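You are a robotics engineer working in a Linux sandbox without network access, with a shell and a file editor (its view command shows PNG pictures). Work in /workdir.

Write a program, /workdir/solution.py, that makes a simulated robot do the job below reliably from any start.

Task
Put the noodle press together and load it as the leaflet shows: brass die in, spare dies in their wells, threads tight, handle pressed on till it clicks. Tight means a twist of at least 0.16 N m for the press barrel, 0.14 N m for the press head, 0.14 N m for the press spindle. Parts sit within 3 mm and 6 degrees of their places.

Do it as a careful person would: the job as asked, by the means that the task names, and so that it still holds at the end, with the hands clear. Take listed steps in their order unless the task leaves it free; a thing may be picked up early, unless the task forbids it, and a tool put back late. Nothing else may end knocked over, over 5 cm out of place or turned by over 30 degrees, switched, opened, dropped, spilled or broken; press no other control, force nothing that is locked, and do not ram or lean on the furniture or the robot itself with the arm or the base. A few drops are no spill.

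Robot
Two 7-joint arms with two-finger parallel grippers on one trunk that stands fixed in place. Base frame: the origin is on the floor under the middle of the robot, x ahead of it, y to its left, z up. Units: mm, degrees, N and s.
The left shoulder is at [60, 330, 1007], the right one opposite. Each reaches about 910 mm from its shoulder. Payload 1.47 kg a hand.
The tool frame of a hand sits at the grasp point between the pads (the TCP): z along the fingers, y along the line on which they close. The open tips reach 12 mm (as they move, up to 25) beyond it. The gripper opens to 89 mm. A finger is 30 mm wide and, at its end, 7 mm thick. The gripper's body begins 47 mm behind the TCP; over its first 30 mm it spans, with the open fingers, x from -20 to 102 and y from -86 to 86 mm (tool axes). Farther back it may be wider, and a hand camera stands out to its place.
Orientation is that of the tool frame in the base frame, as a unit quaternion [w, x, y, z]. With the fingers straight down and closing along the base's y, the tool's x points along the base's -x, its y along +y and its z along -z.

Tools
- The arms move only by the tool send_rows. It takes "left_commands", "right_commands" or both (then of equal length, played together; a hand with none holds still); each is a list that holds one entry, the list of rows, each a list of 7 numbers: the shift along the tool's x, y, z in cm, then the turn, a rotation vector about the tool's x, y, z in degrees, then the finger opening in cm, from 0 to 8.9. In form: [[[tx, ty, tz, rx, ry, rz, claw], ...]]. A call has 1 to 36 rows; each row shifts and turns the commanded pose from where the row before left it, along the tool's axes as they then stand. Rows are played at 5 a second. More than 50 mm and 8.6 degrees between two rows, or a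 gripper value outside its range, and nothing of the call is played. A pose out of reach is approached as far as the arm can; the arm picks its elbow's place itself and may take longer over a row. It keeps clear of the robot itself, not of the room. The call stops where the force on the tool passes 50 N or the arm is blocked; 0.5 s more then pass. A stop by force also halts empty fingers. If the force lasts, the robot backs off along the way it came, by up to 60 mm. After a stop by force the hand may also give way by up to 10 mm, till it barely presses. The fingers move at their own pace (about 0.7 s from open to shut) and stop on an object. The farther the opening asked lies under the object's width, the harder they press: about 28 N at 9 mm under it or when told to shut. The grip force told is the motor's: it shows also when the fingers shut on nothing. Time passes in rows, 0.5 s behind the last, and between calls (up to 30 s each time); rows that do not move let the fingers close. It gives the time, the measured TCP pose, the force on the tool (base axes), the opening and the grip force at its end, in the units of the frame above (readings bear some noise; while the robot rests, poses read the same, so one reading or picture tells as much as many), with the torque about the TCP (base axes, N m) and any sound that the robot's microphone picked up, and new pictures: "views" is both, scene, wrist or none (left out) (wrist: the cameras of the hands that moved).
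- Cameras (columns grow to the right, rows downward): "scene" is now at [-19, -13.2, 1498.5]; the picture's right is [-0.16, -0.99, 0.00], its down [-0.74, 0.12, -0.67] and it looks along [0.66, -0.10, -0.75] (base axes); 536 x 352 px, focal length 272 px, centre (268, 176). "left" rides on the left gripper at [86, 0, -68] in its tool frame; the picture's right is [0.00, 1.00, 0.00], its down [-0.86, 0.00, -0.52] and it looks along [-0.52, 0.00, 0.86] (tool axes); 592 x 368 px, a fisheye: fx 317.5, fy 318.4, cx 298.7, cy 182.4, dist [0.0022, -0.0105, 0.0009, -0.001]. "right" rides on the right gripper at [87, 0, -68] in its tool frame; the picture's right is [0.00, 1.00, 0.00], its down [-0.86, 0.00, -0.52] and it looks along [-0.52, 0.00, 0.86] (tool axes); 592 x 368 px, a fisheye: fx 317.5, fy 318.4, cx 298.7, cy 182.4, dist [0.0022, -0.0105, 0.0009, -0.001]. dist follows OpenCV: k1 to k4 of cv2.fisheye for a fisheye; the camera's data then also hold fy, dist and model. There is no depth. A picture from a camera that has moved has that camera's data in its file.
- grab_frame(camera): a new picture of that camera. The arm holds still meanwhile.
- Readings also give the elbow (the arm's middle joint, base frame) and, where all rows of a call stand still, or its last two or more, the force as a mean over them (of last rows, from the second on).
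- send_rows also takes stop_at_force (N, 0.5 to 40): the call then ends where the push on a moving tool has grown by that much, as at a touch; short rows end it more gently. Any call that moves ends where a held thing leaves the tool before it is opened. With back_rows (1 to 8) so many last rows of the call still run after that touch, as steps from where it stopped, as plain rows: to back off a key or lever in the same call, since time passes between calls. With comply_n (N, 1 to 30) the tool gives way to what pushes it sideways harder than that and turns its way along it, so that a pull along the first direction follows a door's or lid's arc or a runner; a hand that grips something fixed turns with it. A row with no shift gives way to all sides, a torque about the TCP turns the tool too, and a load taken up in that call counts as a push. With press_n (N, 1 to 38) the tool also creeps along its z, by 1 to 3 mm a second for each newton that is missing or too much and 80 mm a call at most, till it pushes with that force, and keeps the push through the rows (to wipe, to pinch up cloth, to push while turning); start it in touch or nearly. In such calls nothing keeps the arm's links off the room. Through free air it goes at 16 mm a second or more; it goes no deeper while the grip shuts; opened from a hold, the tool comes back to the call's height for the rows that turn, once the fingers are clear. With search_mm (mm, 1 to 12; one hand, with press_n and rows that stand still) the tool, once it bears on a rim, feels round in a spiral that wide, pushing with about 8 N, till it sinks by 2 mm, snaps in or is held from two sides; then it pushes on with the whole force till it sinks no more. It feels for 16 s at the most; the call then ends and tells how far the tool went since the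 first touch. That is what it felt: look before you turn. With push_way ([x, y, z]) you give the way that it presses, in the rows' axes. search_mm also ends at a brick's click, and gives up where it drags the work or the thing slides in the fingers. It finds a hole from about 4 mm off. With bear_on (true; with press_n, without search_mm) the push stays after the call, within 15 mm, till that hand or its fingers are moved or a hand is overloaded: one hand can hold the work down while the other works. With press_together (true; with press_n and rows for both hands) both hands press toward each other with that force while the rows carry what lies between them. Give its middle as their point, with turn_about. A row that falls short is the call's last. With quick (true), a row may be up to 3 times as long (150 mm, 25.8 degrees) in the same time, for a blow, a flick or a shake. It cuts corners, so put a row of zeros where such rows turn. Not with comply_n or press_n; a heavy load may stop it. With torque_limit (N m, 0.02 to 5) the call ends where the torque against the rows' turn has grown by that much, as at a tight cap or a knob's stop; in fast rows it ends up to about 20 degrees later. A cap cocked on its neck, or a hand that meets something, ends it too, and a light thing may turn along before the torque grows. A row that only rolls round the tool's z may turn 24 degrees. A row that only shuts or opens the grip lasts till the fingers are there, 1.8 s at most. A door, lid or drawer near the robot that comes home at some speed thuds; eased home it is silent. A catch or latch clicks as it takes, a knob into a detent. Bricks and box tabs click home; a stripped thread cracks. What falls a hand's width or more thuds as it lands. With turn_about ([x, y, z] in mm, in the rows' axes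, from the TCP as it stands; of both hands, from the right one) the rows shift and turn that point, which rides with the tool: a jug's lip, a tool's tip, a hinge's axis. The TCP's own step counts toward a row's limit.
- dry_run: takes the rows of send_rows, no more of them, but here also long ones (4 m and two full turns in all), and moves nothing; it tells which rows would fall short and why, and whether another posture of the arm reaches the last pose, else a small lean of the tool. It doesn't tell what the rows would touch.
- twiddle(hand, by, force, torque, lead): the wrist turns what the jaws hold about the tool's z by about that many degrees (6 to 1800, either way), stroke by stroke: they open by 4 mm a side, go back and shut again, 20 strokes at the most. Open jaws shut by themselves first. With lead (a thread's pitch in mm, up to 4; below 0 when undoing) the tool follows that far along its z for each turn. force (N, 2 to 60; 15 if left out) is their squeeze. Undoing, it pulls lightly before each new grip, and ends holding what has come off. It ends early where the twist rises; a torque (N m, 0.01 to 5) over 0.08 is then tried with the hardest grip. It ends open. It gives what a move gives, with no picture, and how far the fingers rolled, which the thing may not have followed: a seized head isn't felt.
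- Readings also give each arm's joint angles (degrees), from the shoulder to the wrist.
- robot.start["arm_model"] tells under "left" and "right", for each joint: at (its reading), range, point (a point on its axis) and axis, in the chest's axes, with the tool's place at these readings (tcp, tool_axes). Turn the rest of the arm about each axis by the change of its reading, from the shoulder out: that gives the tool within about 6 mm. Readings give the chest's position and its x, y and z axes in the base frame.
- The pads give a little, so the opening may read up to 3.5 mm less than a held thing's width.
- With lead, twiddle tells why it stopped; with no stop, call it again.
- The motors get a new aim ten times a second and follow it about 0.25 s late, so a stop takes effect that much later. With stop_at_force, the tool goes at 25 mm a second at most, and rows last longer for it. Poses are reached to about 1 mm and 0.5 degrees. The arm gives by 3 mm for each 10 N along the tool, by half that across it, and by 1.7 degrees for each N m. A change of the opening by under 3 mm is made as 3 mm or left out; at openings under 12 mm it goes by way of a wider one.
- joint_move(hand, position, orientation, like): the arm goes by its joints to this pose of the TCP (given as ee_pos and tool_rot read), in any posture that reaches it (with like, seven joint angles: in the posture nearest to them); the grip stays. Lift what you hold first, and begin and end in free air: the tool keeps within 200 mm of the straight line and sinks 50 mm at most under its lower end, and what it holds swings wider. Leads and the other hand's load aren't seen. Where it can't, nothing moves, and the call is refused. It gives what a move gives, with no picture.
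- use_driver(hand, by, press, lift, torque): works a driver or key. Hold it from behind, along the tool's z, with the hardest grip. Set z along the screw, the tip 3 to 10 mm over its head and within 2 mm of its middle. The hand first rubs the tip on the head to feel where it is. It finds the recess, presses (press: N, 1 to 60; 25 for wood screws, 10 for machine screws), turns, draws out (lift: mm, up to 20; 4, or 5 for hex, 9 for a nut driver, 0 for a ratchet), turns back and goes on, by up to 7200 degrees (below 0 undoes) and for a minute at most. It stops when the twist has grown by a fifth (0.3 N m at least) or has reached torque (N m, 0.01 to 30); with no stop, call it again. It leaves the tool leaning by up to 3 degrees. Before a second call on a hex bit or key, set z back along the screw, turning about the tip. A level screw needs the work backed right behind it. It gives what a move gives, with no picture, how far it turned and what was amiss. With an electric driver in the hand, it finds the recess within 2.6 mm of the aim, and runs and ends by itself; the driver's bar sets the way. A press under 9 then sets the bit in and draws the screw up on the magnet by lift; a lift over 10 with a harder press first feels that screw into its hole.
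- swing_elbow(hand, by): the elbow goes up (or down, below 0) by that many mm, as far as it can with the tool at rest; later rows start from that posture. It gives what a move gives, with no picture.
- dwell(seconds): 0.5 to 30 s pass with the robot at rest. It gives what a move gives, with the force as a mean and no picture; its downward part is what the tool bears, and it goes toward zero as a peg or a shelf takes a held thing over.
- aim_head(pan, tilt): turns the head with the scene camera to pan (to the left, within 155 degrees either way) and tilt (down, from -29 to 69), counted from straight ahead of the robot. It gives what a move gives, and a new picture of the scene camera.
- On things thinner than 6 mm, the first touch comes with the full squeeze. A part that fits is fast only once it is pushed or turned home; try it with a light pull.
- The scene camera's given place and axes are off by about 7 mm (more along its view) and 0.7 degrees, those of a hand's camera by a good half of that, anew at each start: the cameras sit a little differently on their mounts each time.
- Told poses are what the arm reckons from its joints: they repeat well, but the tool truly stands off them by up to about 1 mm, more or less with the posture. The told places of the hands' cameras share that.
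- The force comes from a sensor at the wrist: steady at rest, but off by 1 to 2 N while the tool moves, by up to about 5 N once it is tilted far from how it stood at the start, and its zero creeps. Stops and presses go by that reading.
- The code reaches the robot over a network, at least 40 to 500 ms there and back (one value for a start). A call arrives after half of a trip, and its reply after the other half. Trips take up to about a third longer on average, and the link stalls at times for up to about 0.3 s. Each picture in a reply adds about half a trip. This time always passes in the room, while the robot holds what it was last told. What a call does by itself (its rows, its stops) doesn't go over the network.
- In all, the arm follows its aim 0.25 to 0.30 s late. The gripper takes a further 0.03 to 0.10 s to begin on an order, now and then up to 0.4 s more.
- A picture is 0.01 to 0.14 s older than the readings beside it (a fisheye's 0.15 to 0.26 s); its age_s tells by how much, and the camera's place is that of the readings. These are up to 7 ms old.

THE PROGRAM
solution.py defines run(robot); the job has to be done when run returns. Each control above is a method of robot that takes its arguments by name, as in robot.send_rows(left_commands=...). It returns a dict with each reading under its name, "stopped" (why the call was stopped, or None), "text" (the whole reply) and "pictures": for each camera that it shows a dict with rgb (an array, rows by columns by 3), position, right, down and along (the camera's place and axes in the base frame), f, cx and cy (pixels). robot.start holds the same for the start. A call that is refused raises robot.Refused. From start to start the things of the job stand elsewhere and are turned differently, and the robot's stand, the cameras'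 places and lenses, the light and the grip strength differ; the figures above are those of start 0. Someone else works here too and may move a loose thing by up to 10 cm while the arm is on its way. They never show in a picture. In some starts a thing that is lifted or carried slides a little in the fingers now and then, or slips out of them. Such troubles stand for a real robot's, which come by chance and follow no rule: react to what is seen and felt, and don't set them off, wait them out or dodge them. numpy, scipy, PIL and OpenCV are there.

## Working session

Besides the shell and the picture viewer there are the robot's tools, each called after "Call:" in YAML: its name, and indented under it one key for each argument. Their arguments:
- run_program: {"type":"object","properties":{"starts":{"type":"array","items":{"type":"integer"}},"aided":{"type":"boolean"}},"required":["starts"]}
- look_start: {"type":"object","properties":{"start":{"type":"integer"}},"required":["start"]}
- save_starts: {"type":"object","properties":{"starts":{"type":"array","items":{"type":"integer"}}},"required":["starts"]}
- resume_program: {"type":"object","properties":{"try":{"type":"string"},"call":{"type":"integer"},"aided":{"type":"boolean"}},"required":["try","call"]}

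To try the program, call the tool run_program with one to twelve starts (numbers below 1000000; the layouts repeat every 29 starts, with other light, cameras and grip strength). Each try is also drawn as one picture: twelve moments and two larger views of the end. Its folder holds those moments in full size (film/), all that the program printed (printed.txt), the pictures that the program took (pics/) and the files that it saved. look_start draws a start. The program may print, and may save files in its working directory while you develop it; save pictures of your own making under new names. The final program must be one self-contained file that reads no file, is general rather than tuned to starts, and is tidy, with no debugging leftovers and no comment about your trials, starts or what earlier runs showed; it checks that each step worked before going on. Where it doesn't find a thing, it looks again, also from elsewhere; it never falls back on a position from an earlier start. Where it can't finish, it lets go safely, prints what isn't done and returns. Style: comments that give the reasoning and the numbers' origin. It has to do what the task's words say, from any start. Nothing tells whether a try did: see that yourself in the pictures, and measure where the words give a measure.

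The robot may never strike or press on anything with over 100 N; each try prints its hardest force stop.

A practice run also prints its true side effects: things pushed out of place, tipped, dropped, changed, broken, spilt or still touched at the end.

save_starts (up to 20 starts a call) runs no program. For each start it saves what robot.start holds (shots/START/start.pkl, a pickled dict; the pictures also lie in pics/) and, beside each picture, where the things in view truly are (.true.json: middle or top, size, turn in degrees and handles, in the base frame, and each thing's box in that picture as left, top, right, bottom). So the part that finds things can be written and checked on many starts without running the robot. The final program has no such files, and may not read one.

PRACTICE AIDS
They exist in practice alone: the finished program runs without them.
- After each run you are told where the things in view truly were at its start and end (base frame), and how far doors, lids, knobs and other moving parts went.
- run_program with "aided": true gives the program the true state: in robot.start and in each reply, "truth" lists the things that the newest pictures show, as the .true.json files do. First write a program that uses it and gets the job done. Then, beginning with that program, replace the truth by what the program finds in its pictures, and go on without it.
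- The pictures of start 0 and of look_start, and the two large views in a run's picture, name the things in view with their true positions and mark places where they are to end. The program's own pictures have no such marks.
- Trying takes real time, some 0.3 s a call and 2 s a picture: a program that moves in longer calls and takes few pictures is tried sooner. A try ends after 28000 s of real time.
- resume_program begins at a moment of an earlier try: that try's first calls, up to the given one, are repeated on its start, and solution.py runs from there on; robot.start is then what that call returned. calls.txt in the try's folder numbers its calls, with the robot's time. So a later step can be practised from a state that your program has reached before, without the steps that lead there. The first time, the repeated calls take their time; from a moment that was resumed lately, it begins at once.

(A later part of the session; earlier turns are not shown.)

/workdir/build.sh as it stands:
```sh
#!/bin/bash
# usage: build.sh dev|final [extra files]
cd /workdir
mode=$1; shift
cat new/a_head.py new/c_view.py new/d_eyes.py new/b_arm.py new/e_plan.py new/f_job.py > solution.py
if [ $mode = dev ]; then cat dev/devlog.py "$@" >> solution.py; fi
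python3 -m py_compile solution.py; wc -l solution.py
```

```bash
cd /workdir; cat new/b_arm.py new/e_plan.py
```

```text
# ---------------------------------------------------------------- the arms

class Arm:
    # By the arm model the wrist lies 247 mm behind the TCP and 76 mm off the tool's axis.  The forearm's
    # axis dips by CRANK against the line from elbow to wrist.  The last 15 mm of reach are slow and soft.
    UPPER, FORE, CRANK = 298, 351, 12.7
    STRETCH = UPPER + FORE - 15
    ROLL = 155      # the last joint turns 175 degrees either way from the arm's own plane

    def __init__(self, robot, side):
        self.robot, self.side = robot, side
        self.sign = 1 if side == "left" else -1
        start = robot.start
        self.shoulder = (np.array(start["chest position"]) + np.array(start["chest axes"]).T
                         @ start["arm_model"][side]["point"][0])
        self.mount = None       # the camera's shift and turn against its told seat
        self.views = []         # of the last survey
        self.hold = None
        self.heard = []
        self.take(start)
        self.gap = self.read("finger_gap")
        self.sync()

    def take(self, reply):
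        self.reply = reply
        if reply.get("heard"):
            self.heard.append(str(reply["heard"]))

    def read(self, key):
        return np.array(self.reply[f"{self.side}_{key}"], float)

    def force(self):
        """The mean over the still rows where the last call had them."""
        return self.read("mean force" if f"{self.side}_mean force" in self.reply else "contact_force")

    def twist(self, point):
        """Torque on the tool about the upright line through this point."""
        return self.read("torque")[2] + np.cross((self.read("ee_pos") - point) / 1000, self.force())[2]

    def hand(self):
        w, x, y, z = self.read("tool_rot")
        return Spot(self.read("ee_pos"), Rotation.from_quat([x, y, z, w]).as_matrix())

    def sync(self):
        """Count further rows from the measured pose, which cancels the arm's sag."""
        self.aim = self.hand()

    def radial(self, point):
        return bearing(point - self.shoulder)

    def posed(self, hand):
        heading = self.radial(hand.foot) + wrap(bearing(hand.axes[:, 1]) + 90 - self.radial(hand.foot))
        return Pose(hand.foot, heading, np.degrees(np.arctan2(hand.axes[2, 0], -hand.axes[2, 2])))

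    def now(self):
        return self.posed(self.hand())

    def aimed(self):
        return self.posed(self.aim)

    def holds(self):
        """Free jaws read up to 0.2 N.  Their pads give by up to 3.5 mm."""
        return self.read("finger_force") > 0.4 and abs(self.read("finger_gap") + 2 - self.hold.part.width) < 5.5

    def check_hold(self):
        if self.hold is not None and not self.holds():
            self.take(self.robot.dwell(seconds=0.5))    # on soft dough the force flickers
            if not self.holds():
                name, self.hold = self.hold.part.name, None
                raise Trouble(f"the {name} is not in the {self.side} hand")

    def flipped(self):
        """Whether the wrist has folded over backward, which takes 150 mm off the reach."""
        return self.read("joint angles")[5] < -25

    def wound(self):
        """Whether the elbow or the wrist has wandered, so that a joint may come to its end."""
        return self.flipped() or np.abs(self.read("joint angles")[[0, 2, 4]]).max() > 70

    def reaches(self, pose, bend=-15):
        """For each place in `pose`.  With the elbow up, the tool has to point down from the forearm's
        line by at least `bend`: much above that line, the wrist folds over."""
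        z = pose.axes[:, 2]
        behind = pose.p - 247 * z - self.shoulder
        out = behind - np.multiply.outer(behind @ z, z)
        wrist = behind - 76 * out / np.linalg.norm(out, axis=-1, keepdims=True)
        span, level = np.linalg.norm(wrist, axis=-1), np.linalg.norm(wrist[..., :2], axis=-1)
        dip = (np.arccos(np.clip((span ** 2 + self.FORE ** 2 - self.UPPER ** 2) / (2 * self.FORE * span), -1, 1))
               - np.arctan2(wrist[..., 2], level) + np.radians(self.CRANK))
        down = -(wrist[..., :2] @ z[:2]) / level * np.sin(dip) - z[2] * np.cos(dip)
        return ((span <= self.STRETCH) & (down >= np.sin(np.radians(bend)))
                & (np.abs(pose.heading - self.radial(pose.p)) <= self.ROLL))

    def play(self, poses, gap=None, rest=0, **options):
        """One row for each pose, then `rest` still rows.  Returns why it stopped, or None."""
        self.gap = self.gap if gap is None else gap
        rows, (p, axes) = [], self.aim
        for pose in poses:
            # The robot rounds shifts to 0.1 mm; rounding here keeps that from adding up.
            shift = np.round(axes.T @ (pose.p - p), 1)
            turn = np.round(rotvec(axes.T @ pose.axes), 2)
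            rows.append([*(shift / 10).tolist(), *turn.tolist(), float(self.gap) / 10])
            p, axes = p + axes @ shift, axes @ turned(turn)
        rows += [[0.0] * 6 + [float(self.gap) / 10]] * rest
        self.aim = Spot(p, axes)
        for first in range(0, len(rows), 36):
            commands = {f"{self.side}_commands": [rows[first:first + 36]]}
            self.take(self.robot.send_rows(**commands, **options))
            if self.reply["stopped"]:
                self.sync()
                break
        stopped = self.reply["stopped"]
        if gap is None:
            self.check_hold()
        return stopped

    def move(self, *ways, step=45, rest=1, **options):
        """Through these poses, in rows of at most `step` mm and 8 degrees."""
        ways, poses = [self.aimed(), *ways], []
        for a, b in zip(ways, ways[1:]):
            rows = max(np.linalg.norm(b.p - a.p) / step, np.hypot(b.heading - a.heading, b.lean - a.lean) / 8)
            poses += [a.toward(b, share) for share in spaced(0, 1, 1 / max(rows, 1))]
        return self.play(poses, rest=rest, **options)

    def go(self, *ways, **options):
        """A move through free air, which has to arrive."""
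        stopped = self.move(*ways, rest=2, **options)
        off = np.linalg.norm(self.hand().foot - ways[-1].p)
        self.sync()
        if stopped or off > 6:
            raise Trouble(f"the {self.side} hand did not arrive ({stopped or f'{off:.0f} mm off'})")

    def settle(self, pose):
        """Take out what the last move left, down to the joints' dead band."""
        for _ in range(2):
            self.sync()
            if np.linalg.norm(self.aim.foot - pose.p) > 0.5:
                self.move(pose)

    def grip(self, gap, hold=None):
        """Set the jaws; `hold` is what they then have to have between them."""
        if self.play([], gap=gap, rest=3):      # a soft part can end the call before the jaws are there
            self.play([], gap=gap, rest=3)
        self.hold = hold
        self.check_hold()
        self.sync()

    def unwind(self, pose):
        """Go by the joints, into the posture with the elbow up and the last joint mid-range."""
        x, y, z, w = Rotation.from_matrix(pose.axes).as_quat().tolist()
        radial = float(self.radial(pose.p))
        like = [-self.sign * radial, 35, 0, 90, 0, 55, self.sign * (pose.heading - radial)]
        self.take(self.robot.joint_move(hand=self.side, position=pose.p.tolist(),
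                                        orientation=[w, x, y, z], like=[float(a) for a in like]))
        self.sync()

    def look(self):
        picture = self.robot.grab_frame(camera=self.side)["pictures"][self.side]
        mount = np.zeros(6) if self.mount is None else self.mount
        return View(picture, self.hand().foot, float(self.read("finger_gap")), mount)


def route(bench, arm, goal, gap):
    """The cheapest way to `goal`, on a grid that is strung along the straight way.  Every step
    costs its length times a toll.  The toll keeps 20 to 30 mm from things; it keeps an empty hand
    above the tallest loose part.  A load may fall: it is kept low, off the table's edge and within reach."""
    start, hold = arm.now(), arm.hold
    balls = np.vstack([hand_balls(hold.part.width), hold.balls()]) if hold else hand_balls(max(arm.gap, gap))
    ahead, (levels, rest) = (goal.p - start.p) * (1, 1, 0), divmod(goal.p[2] - start.p[2], 14)
    turn = np.hypot(goal.heading - start.heading, goal.lean - start.lean)
    line = [start.toward(goal._replace(p=start.p + ahead + rest * UP), share) for share in
            np.linspace(0, 1, int(max(np.linalg.norm(ahead) / (20 if hold else 30), turn / 7, 2)) + 2)]
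    side = unit(bearing(ahead) + 90 if np.linalg.norm(ahead) > 60 else arm.radial(start.p))
    offsets = lattice(np.arange(-6, 7), np.arange(-30, 31)) @ np.array([23 * side, 14 * UP])
    first, last = len(offsets) // 2, len(offsets) // 2 + int(levels)
    toll, room = np.full((2, len(line), len(offsets)), np.inf)
    for i, pose in enumerate(line):
        pose = pose.moved(offsets)
        height = pose.p[:, 2] + (balls[:, :3] @ pose.axes[2] - balls[:, 3]).min() - bench.table
        usable = arm.reaches(pose) & (height > 8) & (height < 310)
        usable[first] |= i == 0
        usable[last] |= i == len(line) - 1
        pose, height = pose._replace(p=pose.p[usable]), height[usable]
        room[i, usable] = free = bench.clearance(pose, balls)
        toll[i, usable] = 1 + 300 * (free < 3) + (
            (np.maximum(22 - free, 0) / 3) ** 2 + height / 15
            + np.abs(pose.p[:, 0] - np.clip(pose.p[:, 0], min(start.p[0], goal.p[0], 650), 700)) / 12 if hold else
            (np.maximum(30 - free, 0) / 6) ** 2 + np.maximum(110 - height, 0) / 25)

    shape, toll, room = (len(line), 13, 61), toll.ravel(), room.ravel()
    points = (np.array([pose.p for pose in line])[:, None] + offsets).reshape(-1, 3)
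    nodes = np.flatnonzero(np.isfinite(toll))
    reached = np.array(np.unravel_index(nodes, shape)).T[:, None] + lattice((0, 1), (-1, 0, 1), (-1, 0, 1))
    inside = ((reached >= 0) & (reached < shape)).all(2)
    a, b = nodes[np.nonzero(inside)[0]], np.ravel_multi_index(reached[inside].T, shape)
    cost = (np.linalg.norm(points[a] - points[b], axis=1) + 3) * (toll[a] + toll[b])
    _, before = dijkstra(coo_matrix((cost, (a, b)), (len(toll),) * 2), indices=first, return_predecessors=True)
    path = [len(toll) - len(offsets) + last]
    while before[path[0]] >= 0:
        path.insert(0, before[path[0]])
    if path[0] != first or room[path].min() < min(3, room[first] - 2, room[path[-1]] - 2):
        raise Trouble(f"no free way for the {arm.side} hand")
    ways = np.array([[*points[node], *line[node // len(offsets)][1:]] for node in path])
    ways[1:-1] = (ways[:-2] + 2 * ways[1:-1] + ways[2:]) / 4    # round off the grid's corners
    return [Pose(way[:3], *way[3:]) for way in ways[1:]]


# ---------------------------------------------------------------- choosing a grip

class Plan(NamedTuple):
    arm: Arm
    hold: Hold
    put: Pose           # where the hand sets the part in, or down
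    sweep: float = 0    # how far it turns there, clockwise
    take: float = 0     # its heading at the pick, counted from the part's way
    tilt: float = 0     # of the part at the pick, counted toward the heading
    opening: float = 0

    def grasp(self, spot):
        radial = self.arm.radial(spot.foot)
        return self.hold.pose(spot.foot, radial + wrap(spot.way + self.take - radial), self.tilt)

    def rise(self):
        """The lift that takes the fingertips 15 mm over the part."""
        axes = tool(0, self.hold.lean - self.tilt)
        tubes = self.hold.spot(Spot(np.zeros(3), axes)).tubes(SHAPES[self.hold.part.name])
        return (extent(tubes, UP) - tip(self.hold.part.width) * axes[2, 2] + 15 * abs(axes[2, 0]) + 15) * UP


class Planner:
    """Finds the hand, lean and headings that serve both at the pick and at the put.  Far places
    are only reached with a leaning tool, and a part keeps its lean in the hand.  Each choice is
    (cost, plan); leaning, turning away from straight ahead and tight room all cost."""
    LEANS = [*range(-40, -9, 3), -5, 0, 5, *range(10, 62, 3)]     # beyond these the hand meets the table
    NONE = (np.inf, None)

    def __init__(self, bench, arms):
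        self.bench, self.arms = bench, arms

    @staticmethod
    def leaning(lean):
        """Under 10 degrees the fingers hide what the camera is to see."""
        return max(abs(lean), 20 - abs(lean)) ** 2 / 80

    def at_press(self, arm, hold):
        part, bench = hold.part, self.bench
        radial = arm.radial(bench.target(part.name, 0))
        if part.name in WELLS:
            # The wrist has to lean away from the tall press.
            outward = bench.stand.way + 90 * np.sign(WELLS[part.name][1]) + 180 * (hold.lean > 0)
            options = [(abs(off) / 5, radial + wrap(outward + off - radial), 0) for off in range(-50, 51, 10)]
        elif part.pitch:
            options = [((120 - sweep) / 8, radial + sweep / 2, sweep) for sweep in (120, 100, 80)]
        elif part.name == "handle":
            options = [(0, radial + 55, 110)]   # a square comes round every 90 degrees; the rest tightens
        else:
            options = [(abs(off) / 5, radial + off, 0) for off in (0, 20, -20)]
        # The fingertips are meant to come close to the press; the rest of the hand is not.
        balls = hand_balls(part.width + 12)
        balls = balls[(balls[:, 3] > 10) | (balls[:, 2] < 15) & (part.name in WELLS)]
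        feet = np.array([bench.target(part.name, height) for height in (part.rest, part.rim + 20)])
        for cost, first, sweep in sorted(options) if self.LEANS[0] <= hold.lean <= self.LEANS[-1] else []:
            poses = [hold.pose(feet, first - turn) for turn in {0, sweep / 2, sweep}]
            if all(arm.reaches(pose).all() for pose in poses) and all(
                    bench.clearance(pose, balls + (0, 0, 0, 9) * (balls[:, 3:] > 10), part.name).min() > 3
                    for pose in poses):
                return cost + self.leaning(hold.lean), Plan(arm, hold, hold.pose(feet[0], first), sweep)
        return self.NONE

    def ends(self, part, tilt, lean):
        """The tilts, with their costs, at which a part can be let go that the hand has at `tilt` while
        it leans by `lean`.  Within about half of its tipping angle it falls onto its foot.  If the
        hand cannot turn it that far, it is laid down on its side or as it was."""
        standing = 0.6 * np.degrees(np.arctan2(2 * SHAPES[part.name].tubes[0, 6], part.height))
        ends = [(end, end) for end in np.arange(0, standing, 6) if part.name != "spindle"]
        ends += [(100 + 2 * end, end) for end in sorted({*part.lies, 180}) if end < max(abs(tilt) + 20, 100)]
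        ends = [(cost, end * (np.sign(tilt) or 1)) for cost, end in ends]
        return [(cost + self.leaning(lean + tilt - end), end) for cost, end in ends
                if self.LEANS[0] <= lean + tilt - end <= self.LEANS[-1]]

    def on_table(self, arm, hold, tilt, near):
        """Set a part down at this tilt, on a free place.  One that is left lying gets its top toward
        the robot's side, from where the next grip can raise it."""
        part, bench = hold.part, self.bench
        turns = np.arange(-120, 121, 40) if abs(tilt) < 45 else np.array([-120, 120]) - 180 * (tilt < 0)
        places = lattice(np.arange(600, 720, 30), arm.sign * np.arange(60, 520, 30), [bench.table])
        away = np.linalg.norm(places - near, axis=1) / 20 + (places[:, 0] - 600) / 15
        away += np.maximum(105 - bench.room(places + 10 * UP, part.name), 0)
        balls = np.vstack([hand_balls(part.width + 12), hold.balls()])
        for place, turn in product(places[np.argsort(away)[:6]], sorted(wrap(turns), key=abs)):
            heading = arm.radial(place) + turn
            pose = hold.pose(resting(part.name, place, heading, tilt).foot, heading, tilt)
            both = pose.moved(np.array([0, 60])[:, None] * UP)
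            if arm.reaches(both).all() and bench.clearance(both, balls, part.name).min() > 8:
                return 0, Plan(arm, hold, pose)
        return self.NONE

    def taken(self, plan, tilt):
        """The plan, with the best heading and opening for the pick."""
        arm, part = plan.arm, plan.hold.part
        spot = self.bench.loose[part.name]
        if part.name == "handle" and tilt % 180 == 0:
            # Jaws that close askew swing the bar nearly into line, which lets a far one be
            # reached.  To be stood on its end, though, it has to be quite straight.
            skews = range(-40, 41, 10) if abs(wrap(plan.hold.lean - plan.put.lean, 180)) < 45 else [0]
            options = [(abs(skew), side + skew, 46 + 0.9 * abs(skew)) for side in (0, 180) for skew in skews]
        else:
            takes = [180 * (tilt < 0)] if tilt % 180 else range(0, 360, 10)
            options = [(0, take, part.width + 16) for take in takes]
        near, best = plan.put.heading - plan.sweep / 2 - arm.radial(plan.put.p), self.NONE
        for cost, take, opening in options:
            plan = plan._replace(take=take, tilt=tilt, opening=opening)
            pose = plan.grasp(spot)
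            cost += abs(pose.heading - arm.radial(pose.p) - near) / 12
            both = pose.moved(np.array([0 * UP, plan.rise()]))
            if cost < best[0] and arm.reaches(both).all():
                skip = (part.name, "holder") if part.name == "spindle" else (part.name,)
                room = min(self.bench.clearance(both, hand_balls(gap), *skip).min() for gap in (opening, part.width))
                cost += 2 * max(0, 14 - room)
                if room > 2 and cost < best[0]:
                    best = cost, plan
        return best

    def carry(self, part, to_press):
        """How to take a loose part to the press, or to a free place; None if there is no way."""
        spot, best = self.bench.loose[part.name], self.NONE
        # A slight slant rights itself in the jaws, or when the part is set down.
        tilt = round(spot.tilt) if 20 < spot.tilt < 160 else 180 * (spot.tilt > 90)
        for lean, arm, tilt in product(sorted(self.LEANS, key=self.leaning), self.arms, {tilt, -tilt}):
            # Each hand prefers its own side of the press.
            cost = self.leaning(lean) + max(0, arm.sign * (self.bench.stand.foot[1] - spot.foot[1])) / 10
            for more, end in [(0, tilt)] if to_press else self.ends(part, tilt, lean):
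                hold = Hold.planned(part, lean + tilt, tilt, end) if cost + more < best[0] else None
                if hold is None:
                    continue
                put, plan = self.at_press(arm, hold) if to_press else self.on_table(arm, hold, end, spot.foot)
                if cost + more + put < best[0]:
                    take, plan = self.taken(plan, tilt)
                    if cost + more + put + take < best[0]:
                        best = cost + more + put + take, plan
        return best[1]

    def shove(self, part):
        """How the shut fingertips can push a part over the table, to more room and nearer the robot:
        the arm, its pose behind the part and the shift; or None."""
        bench, spot, options = self.bench, self.bench.loose[part.name], []
        middle, body = spot.place(SHAPES[part.name].middle), Hold(part, spot.tilt, np.zeros(3))
        for way in map(unit, range(0, 360, 15)):
            shifts = np.arange(0, 121, 10)[:, None] * way
            room = bench.clearance(Pose(spot.foot + shifts, spot.way, 0), body.balls(), part.name)
            cost = (np.min([np.linalg.norm(middle + shifts - arm.shoulder, axis=1) for arm in self.arms], axis=0)
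                    - 2 * np.minimum(room, 40) + 3 * np.maximum(620 - (middle + shifts)[:, 0], 0))
            cost[np.logical_or.accumulate(room < min(room[0], 3) - 1.5)] = np.inf
            options += [(cost[i], arm, way, 10 * i + 10) for i in (3, 6, 9, 12) for arm in self.arms
                        if cost[i] < cost[0] - 10]
        fingers = hand_balls(0)
        for (_, arm, way, length), lean in product(sorted(options, key=lambda row: row[0]), range(10, 62, 7)):
            # The lowest place from which they meet the part within 15 mm, and nothing else.
            tips = bench.point(*middle[:2]) + lattice(range(14, 60, 5), range(0, 100, 4)) @ np.array([UP, -way])
            pose = Pose(tips - tip(0) * tool(arm.radial(middle), lean)[:, 2], arm.radial(middle), lean)
            down, along = ([pose.moved(share * shift) for share in np.linspace(0, 1, 5)]
                           for shift in (60 * UP, length * way))
            good = np.all([arm.reaches(step) for step in down + along], axis=0)
            if good.any():
                good &= bench.clearance(pose.moved(15 * way), fingers) < 0
                good &= np.all([bench.clearance(step, fingers) > 4 for step in down]
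                               + [bench.clearance(step, fingers, part.name) > 2 for step in along], axis=0)
            if good.any():
                return arm, pose._replace(p=pose.p[good.argmax()]), length * way
        return None

    def rid(self, arm):
        """How to set down what a hand holds, or None."""
        hold, now = arm.hold, arm.now()
        for _, end in sorted(self.ends(hold.part, hold.lean - now.lean, now.lean)):
            plan = self.on_table(arm, hold, end, now.p)[1]
            if plan is not None:
                return plan.put
        return None

    def in_place(self, part, busy):
        """How to turn a part that is on the press already."""
        options = [(cost + 12 * (arm is not busy), plan) for arm, lean in product(self.arms, range(10, 50, 3))
                   for cost, plan in [self.at_press(arm, Hold.planned(part, lean))]]
        plan = min(options, key=lambda option: option[0])[1]
        if plan is None:
            raise Trouble(f"no hand can turn the {part.name}")
        return plan
```

```bash
cd /workdir; head -250 new/f_job.py
```

```text
# ---------------------------------------------------------------- the job

class Job:
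    TRIES = 12      # for each step; a fallen part can take several of them to get back on its feet
    # Where to try a part when it lands on its opening's rim: rings of about its clearance.
    PROBES = [0 * UP] + [radius * unit(angle) for radius, step in ((1.3, 90), (2.6, 45))
                         for angle in range(0, 360, step)]

    def __init__(self, robot):
        self.robot = robot
        self.bench = Bench()
        self.arms = [Arm(robot, "left"), Arm(robot, "right")]
        self.eyes = Eyes(self.bench)
        self.planner = Planner(self.bench, self.arms)
        self.busy = self.arms[1]    # the arm that is over the work; the other one is parked
        self.surveys = 0
        self.troubled = False   # the last step did not come to its end
        self.tables = {}        # the table's height as each camera has measured it
        self.twists = {}        # the greatest that each thread has borne

    # ---- moving about ----

    def home(self, arm):
        return Pose(self.bench.point(540, arm.sign * 420, 240), 0.0, 20.0)

    def park(self):
        arm = self.busy
        if arm.move(*route(self.bench, arm, self.home(arm), arm.gap), rest=2):
            raise Trouble(f"the {arm.side} hand met something on its way back")
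        arm.sync()
        if arm.wound():
            arm.unwind(self.home(arm))

    def travel(self, arm, goal, gap=None):
        if self.busy is not arm or arm.flipped():
            self.park()
        self.busy = arm
        arm.go(*route(self.bench, arm, goal, arm.gap if gap is None else gap), gap=gap)

    def backed(self, arm, pose, distance):
        """The pose, drawn back along the fingers by as much of this as there is reach and room."""
        poses = pose.moved(-np.linspace(distance, 0, 10)[:, None] * pose.axes[:, 2])
        good = arm.reaches(poses) & (self.bench.clearance(poses, hand_balls(70)) > 10)
        return pose._replace(p=poses.p[good.argmax()]) if good.any() else pose

    # ---- looking ----

    def survey(self):
        """Both cameras look over their halves of the table, each time from somewhat elsewhere."""
        ahead, aside = ((0, 0), (-40, 50), (0, -40))[self.surveys % 3]
        self.surveys += 1
        for arm in sorted(self.arms, key=lambda arm: arm is not self.busy):
            arm.views = []
            for y, lean in ((50, 50), (160, 36), (270, 50), (380, 36))[::1 if arm is self.busy else -1]:
                place = self.bench.point(600 + ahead, arm.sign * (y + aside) - 50, 280)
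                self.travel(arm, Pose(place, 0.0, lean), gap=60)
                arm.views.append(arm.look())
            if arm.mount is None:
                arm.mount = self.eyes.seat(arm.views)
        self.eyes.survey([view for arm in self.arms for view in arm.views])

    def regard(self, arm, point, distance, swing=0, wanted=15, aside=0):
        """A view of a point with the lean nearest to the wanted one that serves, or None."""
        heading = arm.radial(point) + swing
        for lean in sorted(range(10, 62, 5), key=lambda lean: abs(lean - wanted - 1)):
            # The point is kept a little above the picture's middle, off the fingers.
            ahead = View.SEAT + distance * np.array([-0.45, 0, 0.89]) + (0, aside, 0)
            pose = Pose(point - tool(heading, lean) @ ahead, heading, lean)
            if arm.reaches(pose, bend=5) and self.bench.clearance(pose, hand_balls(60))[0] > 20:
                self.travel(arm, pose, gap=60)
                return arm.look()
        return None

    def inspect(self, arm, part):
        """Look down into a part's opening, and measure the press anew."""
        lean = (35, 25, 15)[self.surveys % 3]       # after trouble, with the glare elsewhere
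        for distance in range(190, 360, 40):
            view = self.regard(arm, self.bench.target(part.name, part.rim), distance, 0, lean)
            if view is not None:
                self.eyes.refit(view)
                return view
        raise Trouble(f"the {arm.side} camera cannot get over the press")

    def calibrate(self, arm):
        """Views of the stand from several sides and heights, with it in the middle and at the
        sides of the picture, fix the camera's true mount and the table's height."""
        views = [self.regard(arm, self.bench.target("", 10), *how) for how in (
            (270, 0, 25, -150), (270, 0, 25, 150), (240, 60, 25), (220, 20, 45), (215, 0, 15), (240, -60, 25))]
        views = [view for view in views if view is not None]
        if len(views) < 3:
            raise Trouble(f"the {arm.side} camera cannot get round the stand")
        arm.mount, self.bench.stand = self.eyes.calibrate(views, arm.mount)
        for view in arm.views:
            view.mounted(arm.mount)
        self.tables[arm.side] = self.bench.stand.foot[2]
        self.bench.stand = self.bench.stand.moved((self.bench.table - self.bench.stand.foot[2]) * UP)
        self.bench.level(np.mean(list(self.tables.values())))

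    def get_ready(self):
        if self.bench.stand is None:
            self.survey()
        for arm in self.arms[::-1]:
            if arm.side not in self.tables:
                self.calibrate(arm)

    # ---- picking up and setting down ----

    def lifted(self, arm, pose):
        """The pose, raised until the load is free of holder or tube, but so little that a part
        stays on its foot if it slips."""
        poses = pose.moved(np.arange(11, 42, 3)[:, None] * UP)
        free = self.bench.clearance(poses, arm.hold.balls()) > 6
        return pose._replace(p=poses.p[free.argmax() if free.any() else -1])

    def pick(self, plan):
        arm, part, bench = plan.arm, plan.hold.part, self.bench
        name, rise = part.name, plan.rise()
        if self.busy.wound():
            self.park()
        # First from high enough to clear the part if it has been moved a little, then from close by.
        for back, span in ((80, 42), (0, 6)):
            self.travel(arm, self.backed(arm, plan.grasp(bench.loose[name]).moved(rise), back), gap=plan.opening)
            spot, likeness = self.eyes.locate(arm.look(), name, span)
            if likeness < SEEN * LOOKS[name][0] / 0.7 or np.linalg.norm(spot.foot - bench.loose[name].foot) > 12:
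                raise Trouble(f"the {name} is no longer where it was")
            bench.loose[name] = spot
        pose = plan.grasp(spot)
        arm.go(pose.moved(rise - 8 * UP))
        if arm.move(pose, step=5, stop_at_force=6) and arm.now().p[2] > pose.p[2] + 3:
            raise Trouble(f"the fingers met something on their way down to the {name}")
        if not arm.reply["stopped"]:
            arm.settle(pose)
        else:
            arm.move(arm.now().moved(UP))       # off the table, so that the jaws can close
        self.eyes.fallen.add(name)
        if name == "dough":
            # It dents from 7 N; 4 mm under its width is 2 N, which carries it.  Squeezed and in the
            # fingers' shade it has no clear edges to measure.
            arm.grip(part.width - 4, plan.hold)
            if arm.read("finger_force") < 1.6:      # the jaws' least step adds about 2.5 N
                arm.grip(part.width - 7, plan.hold)
        else:
            if plan.opening > part.width + 21:      # a bar that is swung into line rides up on the pads
                arm.grip(0)
                arm.grip(part.width + 8)
            arm.grip(0, plan.hold)
            spot, likeness = self.eyes.locate(arm.look(), name, 4)
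            if likeness < 0.5 * SEEN:
                arm.grip(plan.opening)
                raise Trouble(f"the {name} sits wrongly in the jaws")
        arm.hold = plan.hold.measured(arm.hand(), spot)
        del bench.loose[name]
        arm.go(self.lifted(arm, arm.now()), step=10)

    def let_go(self, arm):
        plan = Plan(arm, arm.hold, arm.now(), tilt=arm.hold.lean - arm.now().lean)
        arm.grip(arm.hold.part.width + 12)
        arm.go(arm.now().moved(plan.rise()), step=12)

    def set_down(self, arm, pose):
        """Carry the held part to this pose on the table and leave it there."""
        name = arm.hold.part.name
        self.travel(arm, self.lifted(arm, pose))
        arm.move(pose.moved(-6 * UP), step=2, stop_at_force=3)
        self.bench.loose[name] = self.bench.settled(name, arm.hold.spot(arm.hand()))
        self.let_go(arm)

    def examine(self, name):
        """Look at a fallen part from three sides.  Slanting views tell it from a rim that it lies on."""
        middle = self.bench.loose[name].place(SHAPES[name].middle)
        arm = min(self.arms, key=lambda arm: np.linalg.norm(middle - arm.shoulder) - 100 * (arm is self.busy))
        views = [self.regard(arm, middle, 190, -35 * side, lean, 120 * side)
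                 or self.regard(arm, middle, 260, 0, 10, 140 * side) for side, lean in ((-1, 10), (0, 45), (1, 10))]
        views = [view for view in views if view is not None]
        if views:
            self.eyes.study(views, name)

    def stand_up(self, part):
        """Take a part to a free place, and turn it toward upright on the way."""
        if part.name == "head" and self.bench.loose["head"].tilt > 1:
            part = part._replace(width=62, band=(0, 12.5))      # its disc covers the knob
        # As deep a hold as there is room for; in an opening, the rim is in the fingers' way.
        collar = 2 * SHAPES[part.name].tubes[0, 6] > part.width + 2
        low = part.band[0] + 2 if collar else -np.inf
        for sunk in range(0, 25, 3):
            plan = self.planner.carry(part._replace(low=low, sunk=sunk), False)
            if plan is not None:
                self.pick(plan)
                return self.set_down(plan.arm, plan.put)
        self.shove(PARTS[part.name])

    def shove(self, part):
        """Push a part that lies too far out or too close to something to where a hand can take it."""
        plan = self.planner.shove(part)
        if plan is None:
            raise Trouble(f"no hand can take the {part.name} where it is")
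        arm, pose, shift = plan
        self.travel(arm, pose.moved(60 * UP), gap=0)
        if arm.move(pose, step=5, stop_at_force=5):
            raise Trouble(f"the fingers met something on their way down behind the {part.name}")
        arm.move(pose.moved(shift), step=5, stop_at_force=6)
        back = arm.now().moved(-10 * shift / np.linalg.norm(shift))
        self.bench.loose[part.name] = self.bench.loose[part.name].moved((back.p - pose.p) * (1, 1, 0))
        self.eyes.fallen.add(part.name)
        arm.go(back, back.moved(60 * UP), step=12)

    def fetch(self, part):
        """Pick a part up and carry it to just over its opening, and measure the press from there."""
        bench, name = self.bench, part.name
        for _ in range(6):
            if name not in bench.loose:
                self.eyes.fallen.add(name)
                raise Trouble(f"the {name} is not to be seen")
            if name in self.eyes.fallen:
                self.examine(name)
            # Only a part that rests flat on the table sits in the hand as it is reckoned to.
            # The spindle cannot be stood up there, so it goes in from lying, or from wherever it stands.
            spot = bench.loose[name]
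            flat = resting(name, bench.point(0, 0), 0, part.lies[0] * (name == "spindle"))
            ready = (abs(spot.tilt - flat.tilt) < 1 and abs(spot.foot[2] - flat.foot[2]) < 1
                     or name == "spindle" and spot.tilt < 1)
            plan = self.planner.carry(part, True) if ready else None
            if plan is not None:
                break
            self.stand_up(part)
        else:
            raise Trouble(f"the {name} cannot be brought to where a hand can use it")
        arm = plan.arm
        if name in WELLS:
            self.inspect(arm, part)
        self.pick(plan)
        # It may slide by 15 mm on the way.  The barrel has to clear the die as well.
        height = part.rim + 16 + 10 * (name == "barrel")
        self.travel(arm, arm.hold.pose(bench.target(name, height), plan.put.heading))
        view = arm.look()
        arm.hold, stand = self.eyes.slide(view, arm.hold), bench.stand
        self.eyes.refit(view, arm.hold)
        if name in WELLS:       # from so low, the picture only tells that the press is still there
            bench.stand = stand
        return plan

    def foot_height(self, arm):
        return arm.hand().place(arm.hold.foot)[2] - self.bench.table

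    def lower(self, plan, offset, height, force=4, pushes=3):
        """Let the part down beside its target by `offset` until it touches or its foot is at
        `height`.  Within the opening's chamfer further pushes guide it in.  Tells the foot's height."""
        arm, part = plan.arm, plan.hold.part
```

```bash
cd /workdir; tail -n +251 new/f_job.py; cat dev/devlog.py
```

```text
        def pose(height):
            return arm.hold.pose(self.bench.target(part.name, height) + offset, plan.put.heading)

        if self.foot_height(arm) < part.rim + 4:
            arm.go(arm.now().moved((part.rim + 5 - self.foot_height(arm)) * UP), step=5)
        arm.go(pose(part.rim + 5), step=10)
        arm.settle(pose(part.rim + 5))
        for _ in range(pushes):
            arm.move(pose(height), step=1.5, stop_at_force=force)
            if not part.rest + 2 < self.foot_height(arm) < part.rim - 1:
                break
        return self.foot_height(arm)

    def set_in(self, part):
        """Dies, dough and piston are lowered into their openings and let go."""
        bench, name = self.bench, part.name
        # A part may have fallen into its place.  A die can hang there askew, 3 mm aside or 4 mm too high.
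        if name.endswith("die") and bench.astray(name) < 6:
            self.examine(name)
        if bench.astray(name) < (2.5 if name.endswith("die") else 6):
            del bench.loose[name]
        for _ in range(3):
            if name in bench.loose:
                plan = self.fetch(part)
                if not any(self.lower(plan, offset, part.rest - 3 * (name in WELLS)) < part.rest + 2.5
                           for offset in self.PROBES):
                    raise Trouble(f"the {name} does not go in")
                self.let_go(plan.arm)
                bench.fit(name, part.home)
            if self.eyes.seated(self.inspect(self.busy, part), name):
                return
            if name not in bench.loose:
                self.eyes.fallen.add(name)
                break
        raise Trouble(f"the {name} is not in its place")

    # ---- threads ----

    def turn(self, arm, axis, heading, step, pitch=0.0, **options):
        """Turn the hand about the upright line through `axis`, following a thread's pitch."""
        start = arm.aimed()
        poses = [Pose(axis + turned(angle * UP) @ (start.p - axis) + pitch * angle / 360 * UP,
                      start.heading + angle, start.lean) for angle in spaced(0, heading - start.heading, step)]
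        return arm.play(poses, **options)

    def tighten(self, plan, axis, zero, name):
        """Go on in steps of 2 degrees, of about 0.1 N m, while the hand has sweep left.  Tells whether
        the twist got to 1.6 times what is asked: that margin is about eight times the reading's noise."""
        arm = plan.arm
        while arm.aimed().heading > plan.put.heading - plan.sweep + 1:
            self.turn(arm, axis, arm.aimed().heading - 2, 2, rest=3)
            twist = arm.twist(axis) - zero
            self.twists[name] = max(self.twists.get(name, 0), twist)
            if twist >= 1.6 * PARTS[name].tight:
                return True
        return False

    def engage(self, part):
        """Set a part on its thread and give it a first turn; a light pull tells if it has caught."""
        plan = self.fetch(part)
        arm = plan.arm
        for offset in self.PROBES:
            if self.lower(plan, offset, part.rest - 5) > part.rest + 3.5:
                continue
            arm.move(arm.aimed().moved(-1.5 * UP))
            self.turn(arm, self.bench.target("", 0) + offset, plan.put.heading - plan.sweep, 7, part.pitch,
                      torque_limit=0.13)
            arm.sync()
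            before, angle = arm.now(), plan.put.heading - arm.now().heading
            arm.move(before.moved(5 * UP), step=1.5, rest=2)    # the arm gives: about 4 N
            if arm.now().p[2] < before.p[2] + 3:
                arm.move(before)
                self.bench.fit(part.name, part.rest - part.pitch * angle / 360)
                return self.let_go(arm)
        raise Trouble(f"the {part.name}'s thread does not catch")

    def screw_on(self, part):
        """Stroke by stroke, since the tool's own axis cannot be set upright that far out."""
        bench, name = self.bench, part.name
        if name not in bench.fitted:
            self.engage(part)
        plan = self.planner.in_place(part, self.busy)
        arm, first, height = plan.arm, plan.put.heading, bench.fitted[name].foot[2]
        self.travel(arm, plan.hold.pose(bench.target("", height), first).moved(plan.rise()), gap=part.width + 12)
        self.eyes.refit(arm.look())
        axis, seated = bench.target("", 0), 0
        pose = plan.hold.pose(bench.target("", height), first)
        if arm.move(pose, step=5, stop_at_force=6):
            raise Trouble(f"the fingers met something on their way down to the {name}")
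        # Pads slip and strokes are cut short, so twice the thread's turns are allowed for.
        for _ in range(int(((height - part.home) / part.pitch + 0.5) * 720 / plan.sweep) + 2):
            arm.sync()
            arm.move(plan.hold.pose(bench.target("", height), first), rest=2)
            arm.grip(0, plan.hold)
            # A stop takes effect 0.25 s late, so the stroke is slow where the seat may come.
            near = height - part.home < part.pitch * (plan.sweep + 40) / 360
            stopped = self.turn(arm, axis, first - plan.sweep, 3.4 if near else 7, part.pitch, torque_limit=0.13)
            height = max(height - part.pitch * (first - arm.now().heading) / 360, part.home)
            bench.fit(name, height)
            arm.grip(part.width + 12)
            tight = False
            if stopped and near:
                # The sensor's zero changes with the wrist's turn, so it is read here, with open jaws.
                zero = arm.twist(axis)
                arm.grip(0, plan.hold)
                tight = self.tighten(plan, axis, zero, name)
                arm.grip(part.width + 12)
            # On the thin spindle the pads may slip before it is tight; the handle finishes that.
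            seated += height == part.home or bool(stopped and near)
            if tight or name == "spindle" and seated > 1:
                bench.fit(name, part.home)
                return arm.go(arm.now().moved(plan.rise()), step=12)
            self.turn(arm, axis, first, 8)
        raise Trouble(f"the {name} does not get tight")

    # ---- the handle ----

    def key(self, plan, offset):
        """Turn the handle on the spindle's top under a light push until it drops onto the square."""
        arm, part, axis = plan.arm, plan.hold.part, self.bench.target("", 0) + offset
        top = self.lower(plan, offset, part.rest - 4, force=3, pushes=1)
        if top > part.rim - 6:
            zero = arm.twist(axis)
            arm.move(arm.aimed().moved(-3 * UP))
            for heading in spaced(plan.put.heading, plan.put.heading - plan.sweep, 4):
                self.turn(arm, axis, heading, 4, rest=2)
                if arm.twist(axis) - zero > 0.1:    # just on, and wedged: back to the middle of its play
                    self.turn(arm, axis, heading + 7, 7, rest=2)
                    break
                if self.foot_height(arm) < top - 2.2:
                    break
            # Friction may hold it halfway; each push starts afresh from where the square has led the hand.
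            for _ in range(3):
                before = self.foot_height(arm)
                arm.sync()
                arm.move(arm.now().moved((part.rest - 4 - before) * UP), step=1.5, stop_at_force=5)
                if not part.rest + 2 < self.foot_height(arm) < before - 1:
                    break
        return self.foot_height(arm) < part.rim - 7

    def fit_handle(self, part):
        bench = self.bench
        if part.name not in bench.fitted:
            plan = self.fetch(part)
            arm = plan.arm
            arm.heard.clear()
            offset = next((offset for offset in self.PROBES if self.key(plan, offset)), None)
            if offset is None:
                raise Trouble("the handle does not find the spindle's square")
            # A handle that has given way in the jaws is as low as one that is on the square, but it
            # cannot twist the spindle.  Like a ratchet it is set on anew when the sweep is used up.
            axis, rounds = bench.target("", 0) + offset, 0
            while not self.tighten(plan, axis, arm.twist(axis), "spindle") and not self.clicked(arm):
                rounds += 1
                self.turn(arm, axis, arm.aimed().heading + 5, 5)
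                if rounds > 4 or not self.key(plan, offset):
                    raise Trouble("the handle does not tighten the spindle")
            bench.fit(part.name, part.rest, arm.hold.spot(arm.hand()).way)
            self.let_go(arm)
        self.click(part)

    @staticmethod
    def clicked(arm):
        return any("snap" in sound or "click" in sound for sound in arm.heard)

    def click(self, part):
        """The pads would slide on the hub, so the shut fingertips push on its top."""
        arm, top = self.busy, self.bench.target("", part.rest + part.height)
        heading = arm.radial(top)
        for lean in range(8, 50, 2):    # leaning, they touch with their low edge
            pose = Pose(top - tool(heading, lean) @ (-14, 0, tip(0)), heading, lean)
            if arm.reaches(pose.moved(15 * UP)):
                break
        self.travel(arm, pose.moved(15 * UP), gap=0)
        arm.grip(0)
        arm.move(pose.moved(-6 * UP), step=1.5, stop_at_force=4)
        # The arm gives about 1 mm for each N.  A catch takes 35 N at most, and the robot stops at 50.
        for _ in range(18):
            if self.clicked(arm) or arm.force()[2] > 42:
                break
            arm.move(arm.aimed().moved(arm.force() * (0.3, 0.3, 0) - 3 * UP), rest=3)
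        arm.move(pose.moved(15 * UP), step=10)
        arm.sync()
        if not self.clicked(arm):
            raise Trouble("the handle has not clicked")

    # ---- trouble ----

    def free_hand(self):
        """Leave what the hand holds where it is safe, and lift the hand off the work."""
        arm = self.busy
        arm.sync()
        if arm.hold is not None and not arm.move(arm.now().moved(25 * UP), step=4, stop_at_force=5):
            part = arm.hold.part
            if part.name == "spindle" and "holder" in self.bench.loose and abs(arm.hold.lean) < 62:
                holder = self.bench.loose["holder"].foot
                pose = arm.hold.pose(holder, arm.radial(holder))
            else:
                pose = self.planner.rid(arm)
            if pose is not None:
                return self.set_down(arm, pose)
        # It is fast on the press, or gone.
        arm.grip(min(max(arm.read("finger_gap") + 12, arm.gap), 89))
        arm.move(arm.now().moved(30 * UP), step=6, stop_at_force=10)
        arm.sync()

    def attempt(self, step, *arguments):
        """Whether the step got done; after any trouble the hand is freed and the table looked over."""
        for _ in range(self.TRIES):
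            try:
                if self.troubled:
                    self.free_hand()
                    self.survey()
                self.troubled = True
                step(*arguments)
                self.troubled = False
                return True
            except (Trouble, self.robot.Refused) as trouble:
                print(f"Trouble: {trouble}.")
        return False

    def work(self):
        for arm in self.arms:
            arm.unwind(self.home(arm))
        left = list(PARTS)
        if self.attempt(self.get_ready):
            for name, part in PARTS.items():
                step = self.screw_on if part.pitch else self.fit_handle if name == "handle" else self.set_in
                # Each part of the press needs those before it; the spare dies need none.
                if (name == left[0] or name in WELLS) and self.attempt(step, part):
                    left.remove(name)
        self.attempt(self.park)
        left += [f"{name}'s thread" for name, part in PARTS.items()
                 if name not in left and self.twists.get(name, 0) < part.tight]
        print(f"Not done: {', '.join(left)}." if left else "The press is assembled and loaded.")


def run(robot):
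    Job(robot).work()


# ======== development logging (not part of the final program) ========
import pickle, sys, time, os
LOG = open("log.txt", "w", buffering=1)
np.set_printoptions(suppress=True, precision=1, linewidth=250, floatmode="fixed")
LONG = {"stand": "noodle press stand", "barrel": "press barrel", "dough": "dough roll", "piston": "press piston",
        "head": "press head", "spindle": "press spindle", "handle": "press handle"}
SHORT = {v: k for k, v in LONG.items()}
TRUE, COUNT, JOB, T0 = {}, [0], [], time.time()
_print = print


def print(*a):
    _print(*a); _print("!!", *a, file=LOG)


def log(*a): _print(*a, file=LOG)


def caller():
    f, out, name = sys._getframe(2), [], ""
    while f:
        if isinstance(f.f_locals.get("self"), Job) and f.f_code.co_name not in ("attempt", "work", "run", "w"):
            out.append(f.f_code.co_name)
            if not name: name = f.f_locals["part"].name if isinstance(f.f_locals.get("part"), Part) else f.f_locals.get("name", "") if f.f_code.co_name == "examine" else ""
        f = f.f_back
    return [o for o in out if o[0] != "<"], name


def err(name, spot):
    t = TRUE.get(name)
    if not t: return ""
    h = 60 if name == "stand" else PARTS[name].height
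    e = spot.place(h / 2 * UP) - t["centre"]
    return f"err{e}" + (f" tilt {spot.tilt:.0f}/{t['tilt']} way {spot.way:.0f}/{t['yaw']}" if t["tilt"] > 2 or spot.tilt > 2 or name == "handle" else "")


def _look(self):
    r = self.robot.grab_frame(camera=self.side)
    pic = r["pictures"][self.side]
    truth = {SHORT.get(t["name"], t["name"]): t for t in r.get("truth", [])}
    who, name = caller()
    for n, t in truth.items():
        if n in TRUE and n != name and np.linalg.norm(np.subtract(t["centre"], TRUE[n]["centre"])) > 4:
            log("   TRUTH MOVED", n, TRUE[n]["centre"], t["centre"], t["tilt"])
    TRUE.update(truth)
    COUNT[0] += 1
    f = f"v{COUNT[0]:03d}_{self.side[0]}_{who[0]}_{name.replace(' ', '_')}"
    cv2.imwrite(f + ".png", pic["rgb"][..., ::-1])
    b = JOB[0].bench
    hold = self.hold and (self.hold.part.name, *self.hold[1:])
    pickle.dump(dict(pic={k: v for k, v in pic.items() if k != "rgb"}, truth=truth, known=dict(TRUE), side=self.side, tag=who[0] + " " + name,
                     tcp=tuple(self.hand()), gap=float(self.read("finger_gap")), hold=hold, mount=self.mount, table=b.table,
                     stand=b.stand and tuple(b.stand), leaflet=b.leaflet and tuple(b.leaflet), loose={k: tuple(v) for k, v in b.loose.items()},
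                     fitted={k: tuple(v) for k, v in b.fitted.items()}, fallen=set(JOB[0].eyes.fallen), twists=dict(JOB[0].twists),
                     mounts=[a.mount for a in JOB[0].arms], tables=dict(JOB[0].tables), calls=CALLS[0]), open(f + ".pkl", "wb"))
    LAST[0] = f
    return View(pic, self.hand().foot, float(self.read("finger_gap")), np.zeros(6) if self.mount is None else self.mount)


LAST, CALLS = [""], [0]
Arm.look = _look


def after(cls, name, tell):
    old = getattr(cls, name)

    def w(self, *a, **k):
        t = time.time()
        out = old(self, *a, **k)
        s = tell(self, out, *a, **k)
        if s: log(s + (f" [{time.time() - t:.0f}s]" if time.time() - t > 3 and cls is not Arm else ""))
        return out
    setattr(cls, name, w)


def _play(self, out, poses, gap=None, rest=0, **o):
    who, name = caller()
    r, now = self.reply, self.now()
    if who[0] == "travel" and not out: return
    s = (f" {'<'.join(who[:2])} t{r['t']:.0f} {self.side[0]} n{len(poses)} h{now.heading:.0f} l{now.lean:.0f} d{self.hand().foot - self.aim.foot} F{self.force()} "
         f"Tz{self.read('torque')[2]:.2f} g{self.read('finger_gap')}/{self.read('finger_force'):.0f}")
    if self.hold is not None: s += f" foot{JOB[0].foot_height(self):.1f}"
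    return s + f" {(out or '')[out.find(':') + 1 if out else 0:][:50]} {r.get('heard') or ''}"


after(Arm, "play", _play)
_like = Sight.likeness
LK = [0]


def _lk(self, spot):
    out = _like(self, spot); LK[0] = out[0]; return out


Sight.likeness = _lk
after(Eyes, "locate", lambda s, o, v, n, sp: f"* {LAST[0]} locate lk{o[1]:.2f} {err(n, o[0])}")
after(Eyes, "refit", lambda s, o, v, h=None: f"* {LAST[0]} refit lk{LK[0]:.2f} {err('stand', s.bench.stand)}")
after(Eyes, "slide", lambda s, o, v, h: f"* {LAST[0]} slide lk{LK[0]:.2f} by{o.foot - h.foot} {err(h.part.name, o.spot(v.hand))}")
after(Eyes, "seated", lambda s, o, v, n: f"* {LAST[0]} seated {o} lk{LK[0]:.2f} true {TRUE.get(n, {}).get('centre')} {TRUE.get(n, {}).get('tilt')} stand {TRUE.get('stand', {}).get('centre')}")
after(Eyes, "calibrate", lambda s, o, v, m: f"* calibrate n{len(v)} mount{o[0]} {err('stand', o[1])} z{o[1].foot[2]:.1f}")
after(Eyes, "survey", lambda s, o, v: f"* {LAST[0]} survey stand {s.bench.stand.foot} {err('stand', s.bench.stand)} leaflet {s.bench.leaflet and s.bench.leaflet.foot}\n" + "\n".join(
    f"     {n} {p.foot} t{p.tilt:.0f} {err(n, p)}" for n, p in s.bench.loose.items()))
_plan = lambda s, o, p, *a: f"* plan {p.name} " + (f"{o.arm.side} lean{o.hold.lean:.0f} tilt{o.tilt} take{o.take} foot{o.hold.foot} put{o.put.p} h{o.put.heading:.0f} l{o.put.lean:.0f} sw{o.sweep}" if o else "NONE") + f" real{time.time() - T0:.0f}"
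after(Planner, "carry", _plan)
after(Planner, "in_place", _plan)
after(Job, "tighten", lambda s, o, *a: f"* tighten zero {a[2]:.2f} {a[3]} {s.twists.get(a[3], 0):.3f}")
_init = Job.__init__


def _job_init(self, robot):
    JOB.append(self)
    TRUE.update({SHORT.get(t["name"], t["name"]): t for t in robot.start.get("truth", [])})
    _init(self, robot)


Job.__init__ = _job_init
after(Eyes, "study", lambda s, o, v, n: f"* {LAST[0]} study n{len(v)} lk{LK[0]:.2f} {s.bench.loose[n].foot} {err(n, s.bench.loose[n])}")
```

```bash
cd /workdir; export OMP_NUM_THREADS=1 OPENBLAS_NUM_THREADS=1; cp -r new new_v6; ./build.sh final; awk 'length>120' solution.py | wc -l; python3 -m pyflakes solution.py 2>&1 | head; cat dev/t14.py; tail -5 /tmp/b0.txt
```

```text
1831 solution.py
0
python3.13: No module named pyflakes
from lib import *
L=pickle.load(open('/workdir/dev/layouts.pkl','rb'))
LONG = {"stand": "noodle press stand", "barrel": "press barrel", "dough": "dough roll", "piston": "press piston","head": "press head", "spindle": "press spindle", "handle": "press handle"}
class R: pass
def setup(i):
    r=R(); r.start=pickle.load(open(f'/workdir/shots/{i}/start.pkl','rb')); j=Job(r); b=j.bench; K=L[i]
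    b.stand=true_spot(K[LONG['stand']],'stand'); b.loose={n:true_spot(K[LONG.get(n,n)],n) for n in PARTS}; b.loose['holder']=b.loose['spindle']
    b.leaflet=Spot.at((max(K[LONG['handle']]['centre'][0]+45,K[LONG['head']]['centre'][0]+45,b.stand.foot[0]+130),-80,735),0)
    return j
def put(arm,pose):
    q=Rotation.from_matrix(pose.axes).as_quat(); arm.reply=dict(arm.reply); arm.reply[arm.side+'_ee_pos']=pose.p; arm.reply[arm.side+'_tool_rot']=[q[3],*q[:3]]; arm.sync()
if __name__=='__main__':
  for i in range(int(sys.argv[1]),29,2):
    j=setup(i); b=j.bench; out=[]; tp=tr=0; worst=99
    for a in j.arms: put(a,j.home(a))
    def go(arm,pose,gap):
        global tr,worst
        t0=time.time()
        try:
            ways=route(b,arm,pose,gap)
            balls=np.vstack([hand_balls(arm.hold.part.width), arm.hold.balls()]) if arm.hold else hand_balls(gap)
            worst=min([worst]+[b.clearance(w,balls)[0] for w in ways[1:-1]])
        except Trouble as e: out.append('ROUTE!')
        tr+=time.time()-t0; put(arm,pose); arm.gap=gap
    for n,part in PARTS.items():
        t0=time.time(); p=j.planner.carry(part,True); tp+=time.time()-t0
        if p is None: out.append(n+' FAIL'); b.fit(n,part.home); continue
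        arm=p.arm; g=p.grasp(b.loose[n]); s=f"{n[:3]} {arm.side[0]}{p.hold.lean:+d} {g.heading-arm.radial(g.p):+.0f} {p.sweep or round(p.put.heading-arm.radial(p.put.p))}"+(f" o{p.opening:.0f}" if n=='handle' else '')
        go(arm,j.backed(arm,g.moved(p.rise()),80),p.opening); go(arm,g.moved(p.rise()),p.opening)
        del b.loose[n]; arm.hold=p.hold; put(arm,g.moved((11+17*(n=="spindle"))*UP))
        go(arm,p.hold.pose(b.target(n,part.rim+14),p.put.heading),0)
        arm.hold=None; b.fit(n,part.home,p.put.heading-60); put(arm,p.put.moved(p.rise())); arm.gap=part.width+12
        if part.pitch:
            q=j.planner.in_place(part,arm); s+=f">{q.arm.side[0]}{q.hold.lean}/{q.sweep}"
        go(arm,j.home(arm),60); out.append(s)
    print(i,'|'.join(out),f'{tp:.0f}s {tr:.0f}s room {worst:.0f}')
20 bra l+13 +4 0|bar l+43 -33 120>l19/100|dou r+10 +3 0|pis r+10 -2 0|hea l+22 -3 80>l25/100|spi r+13 +3 100>r19/120|han r+19 -77 110 o55|bla l-19 +127 131|sil r-19 -108 -113 3s 4s room 10
22 bra l+13 +3 0|bar l+16 +1 80>l16/80|dou r+10 -4 0|pis r+10 +5 0|hea l+22 +2 80>l25/100|spi r+10 +3 120>r10/120|han r+13 -66 110 o46|bla l-19 +129 130|sil r-19 -115 -115 2s 4s room 10
24 bra l+10 -4 0|bar l+25 +5 120>l10/120|dou r+10 -4 0|pis r+10 +3 0|hea l+16 -9 120>l16/120|spi r+10 +3 120>r10/120|han r+10 -87 110 o46|bla l-19 +130 126|sil r-19 -118 -121 2s 4s room 13
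26 bra l+19 -5 0|bar l+28 -0 80>l28/80|dou r+13 -2 0|pis r+13 +2 0|hea l+31 -0 80>l31/80|spi r+22 +3 80>r25/100|han r+31 -75 110 o46|bla l-19 +127 131|sil r-19 -112 -112 3s 4s room 11
28 bra l+13 +0 0|bar l+16 -1 80>l19/100|dou r+10 -3 0|pis r+10 +3 0|hea l+28 +1 100>l22/100|spi r+16 +3 120>r16/120|han r+31 +43 110 o82|bla l-19 +127 126|sil r-19 -72 -119 3s 4s room 10
```

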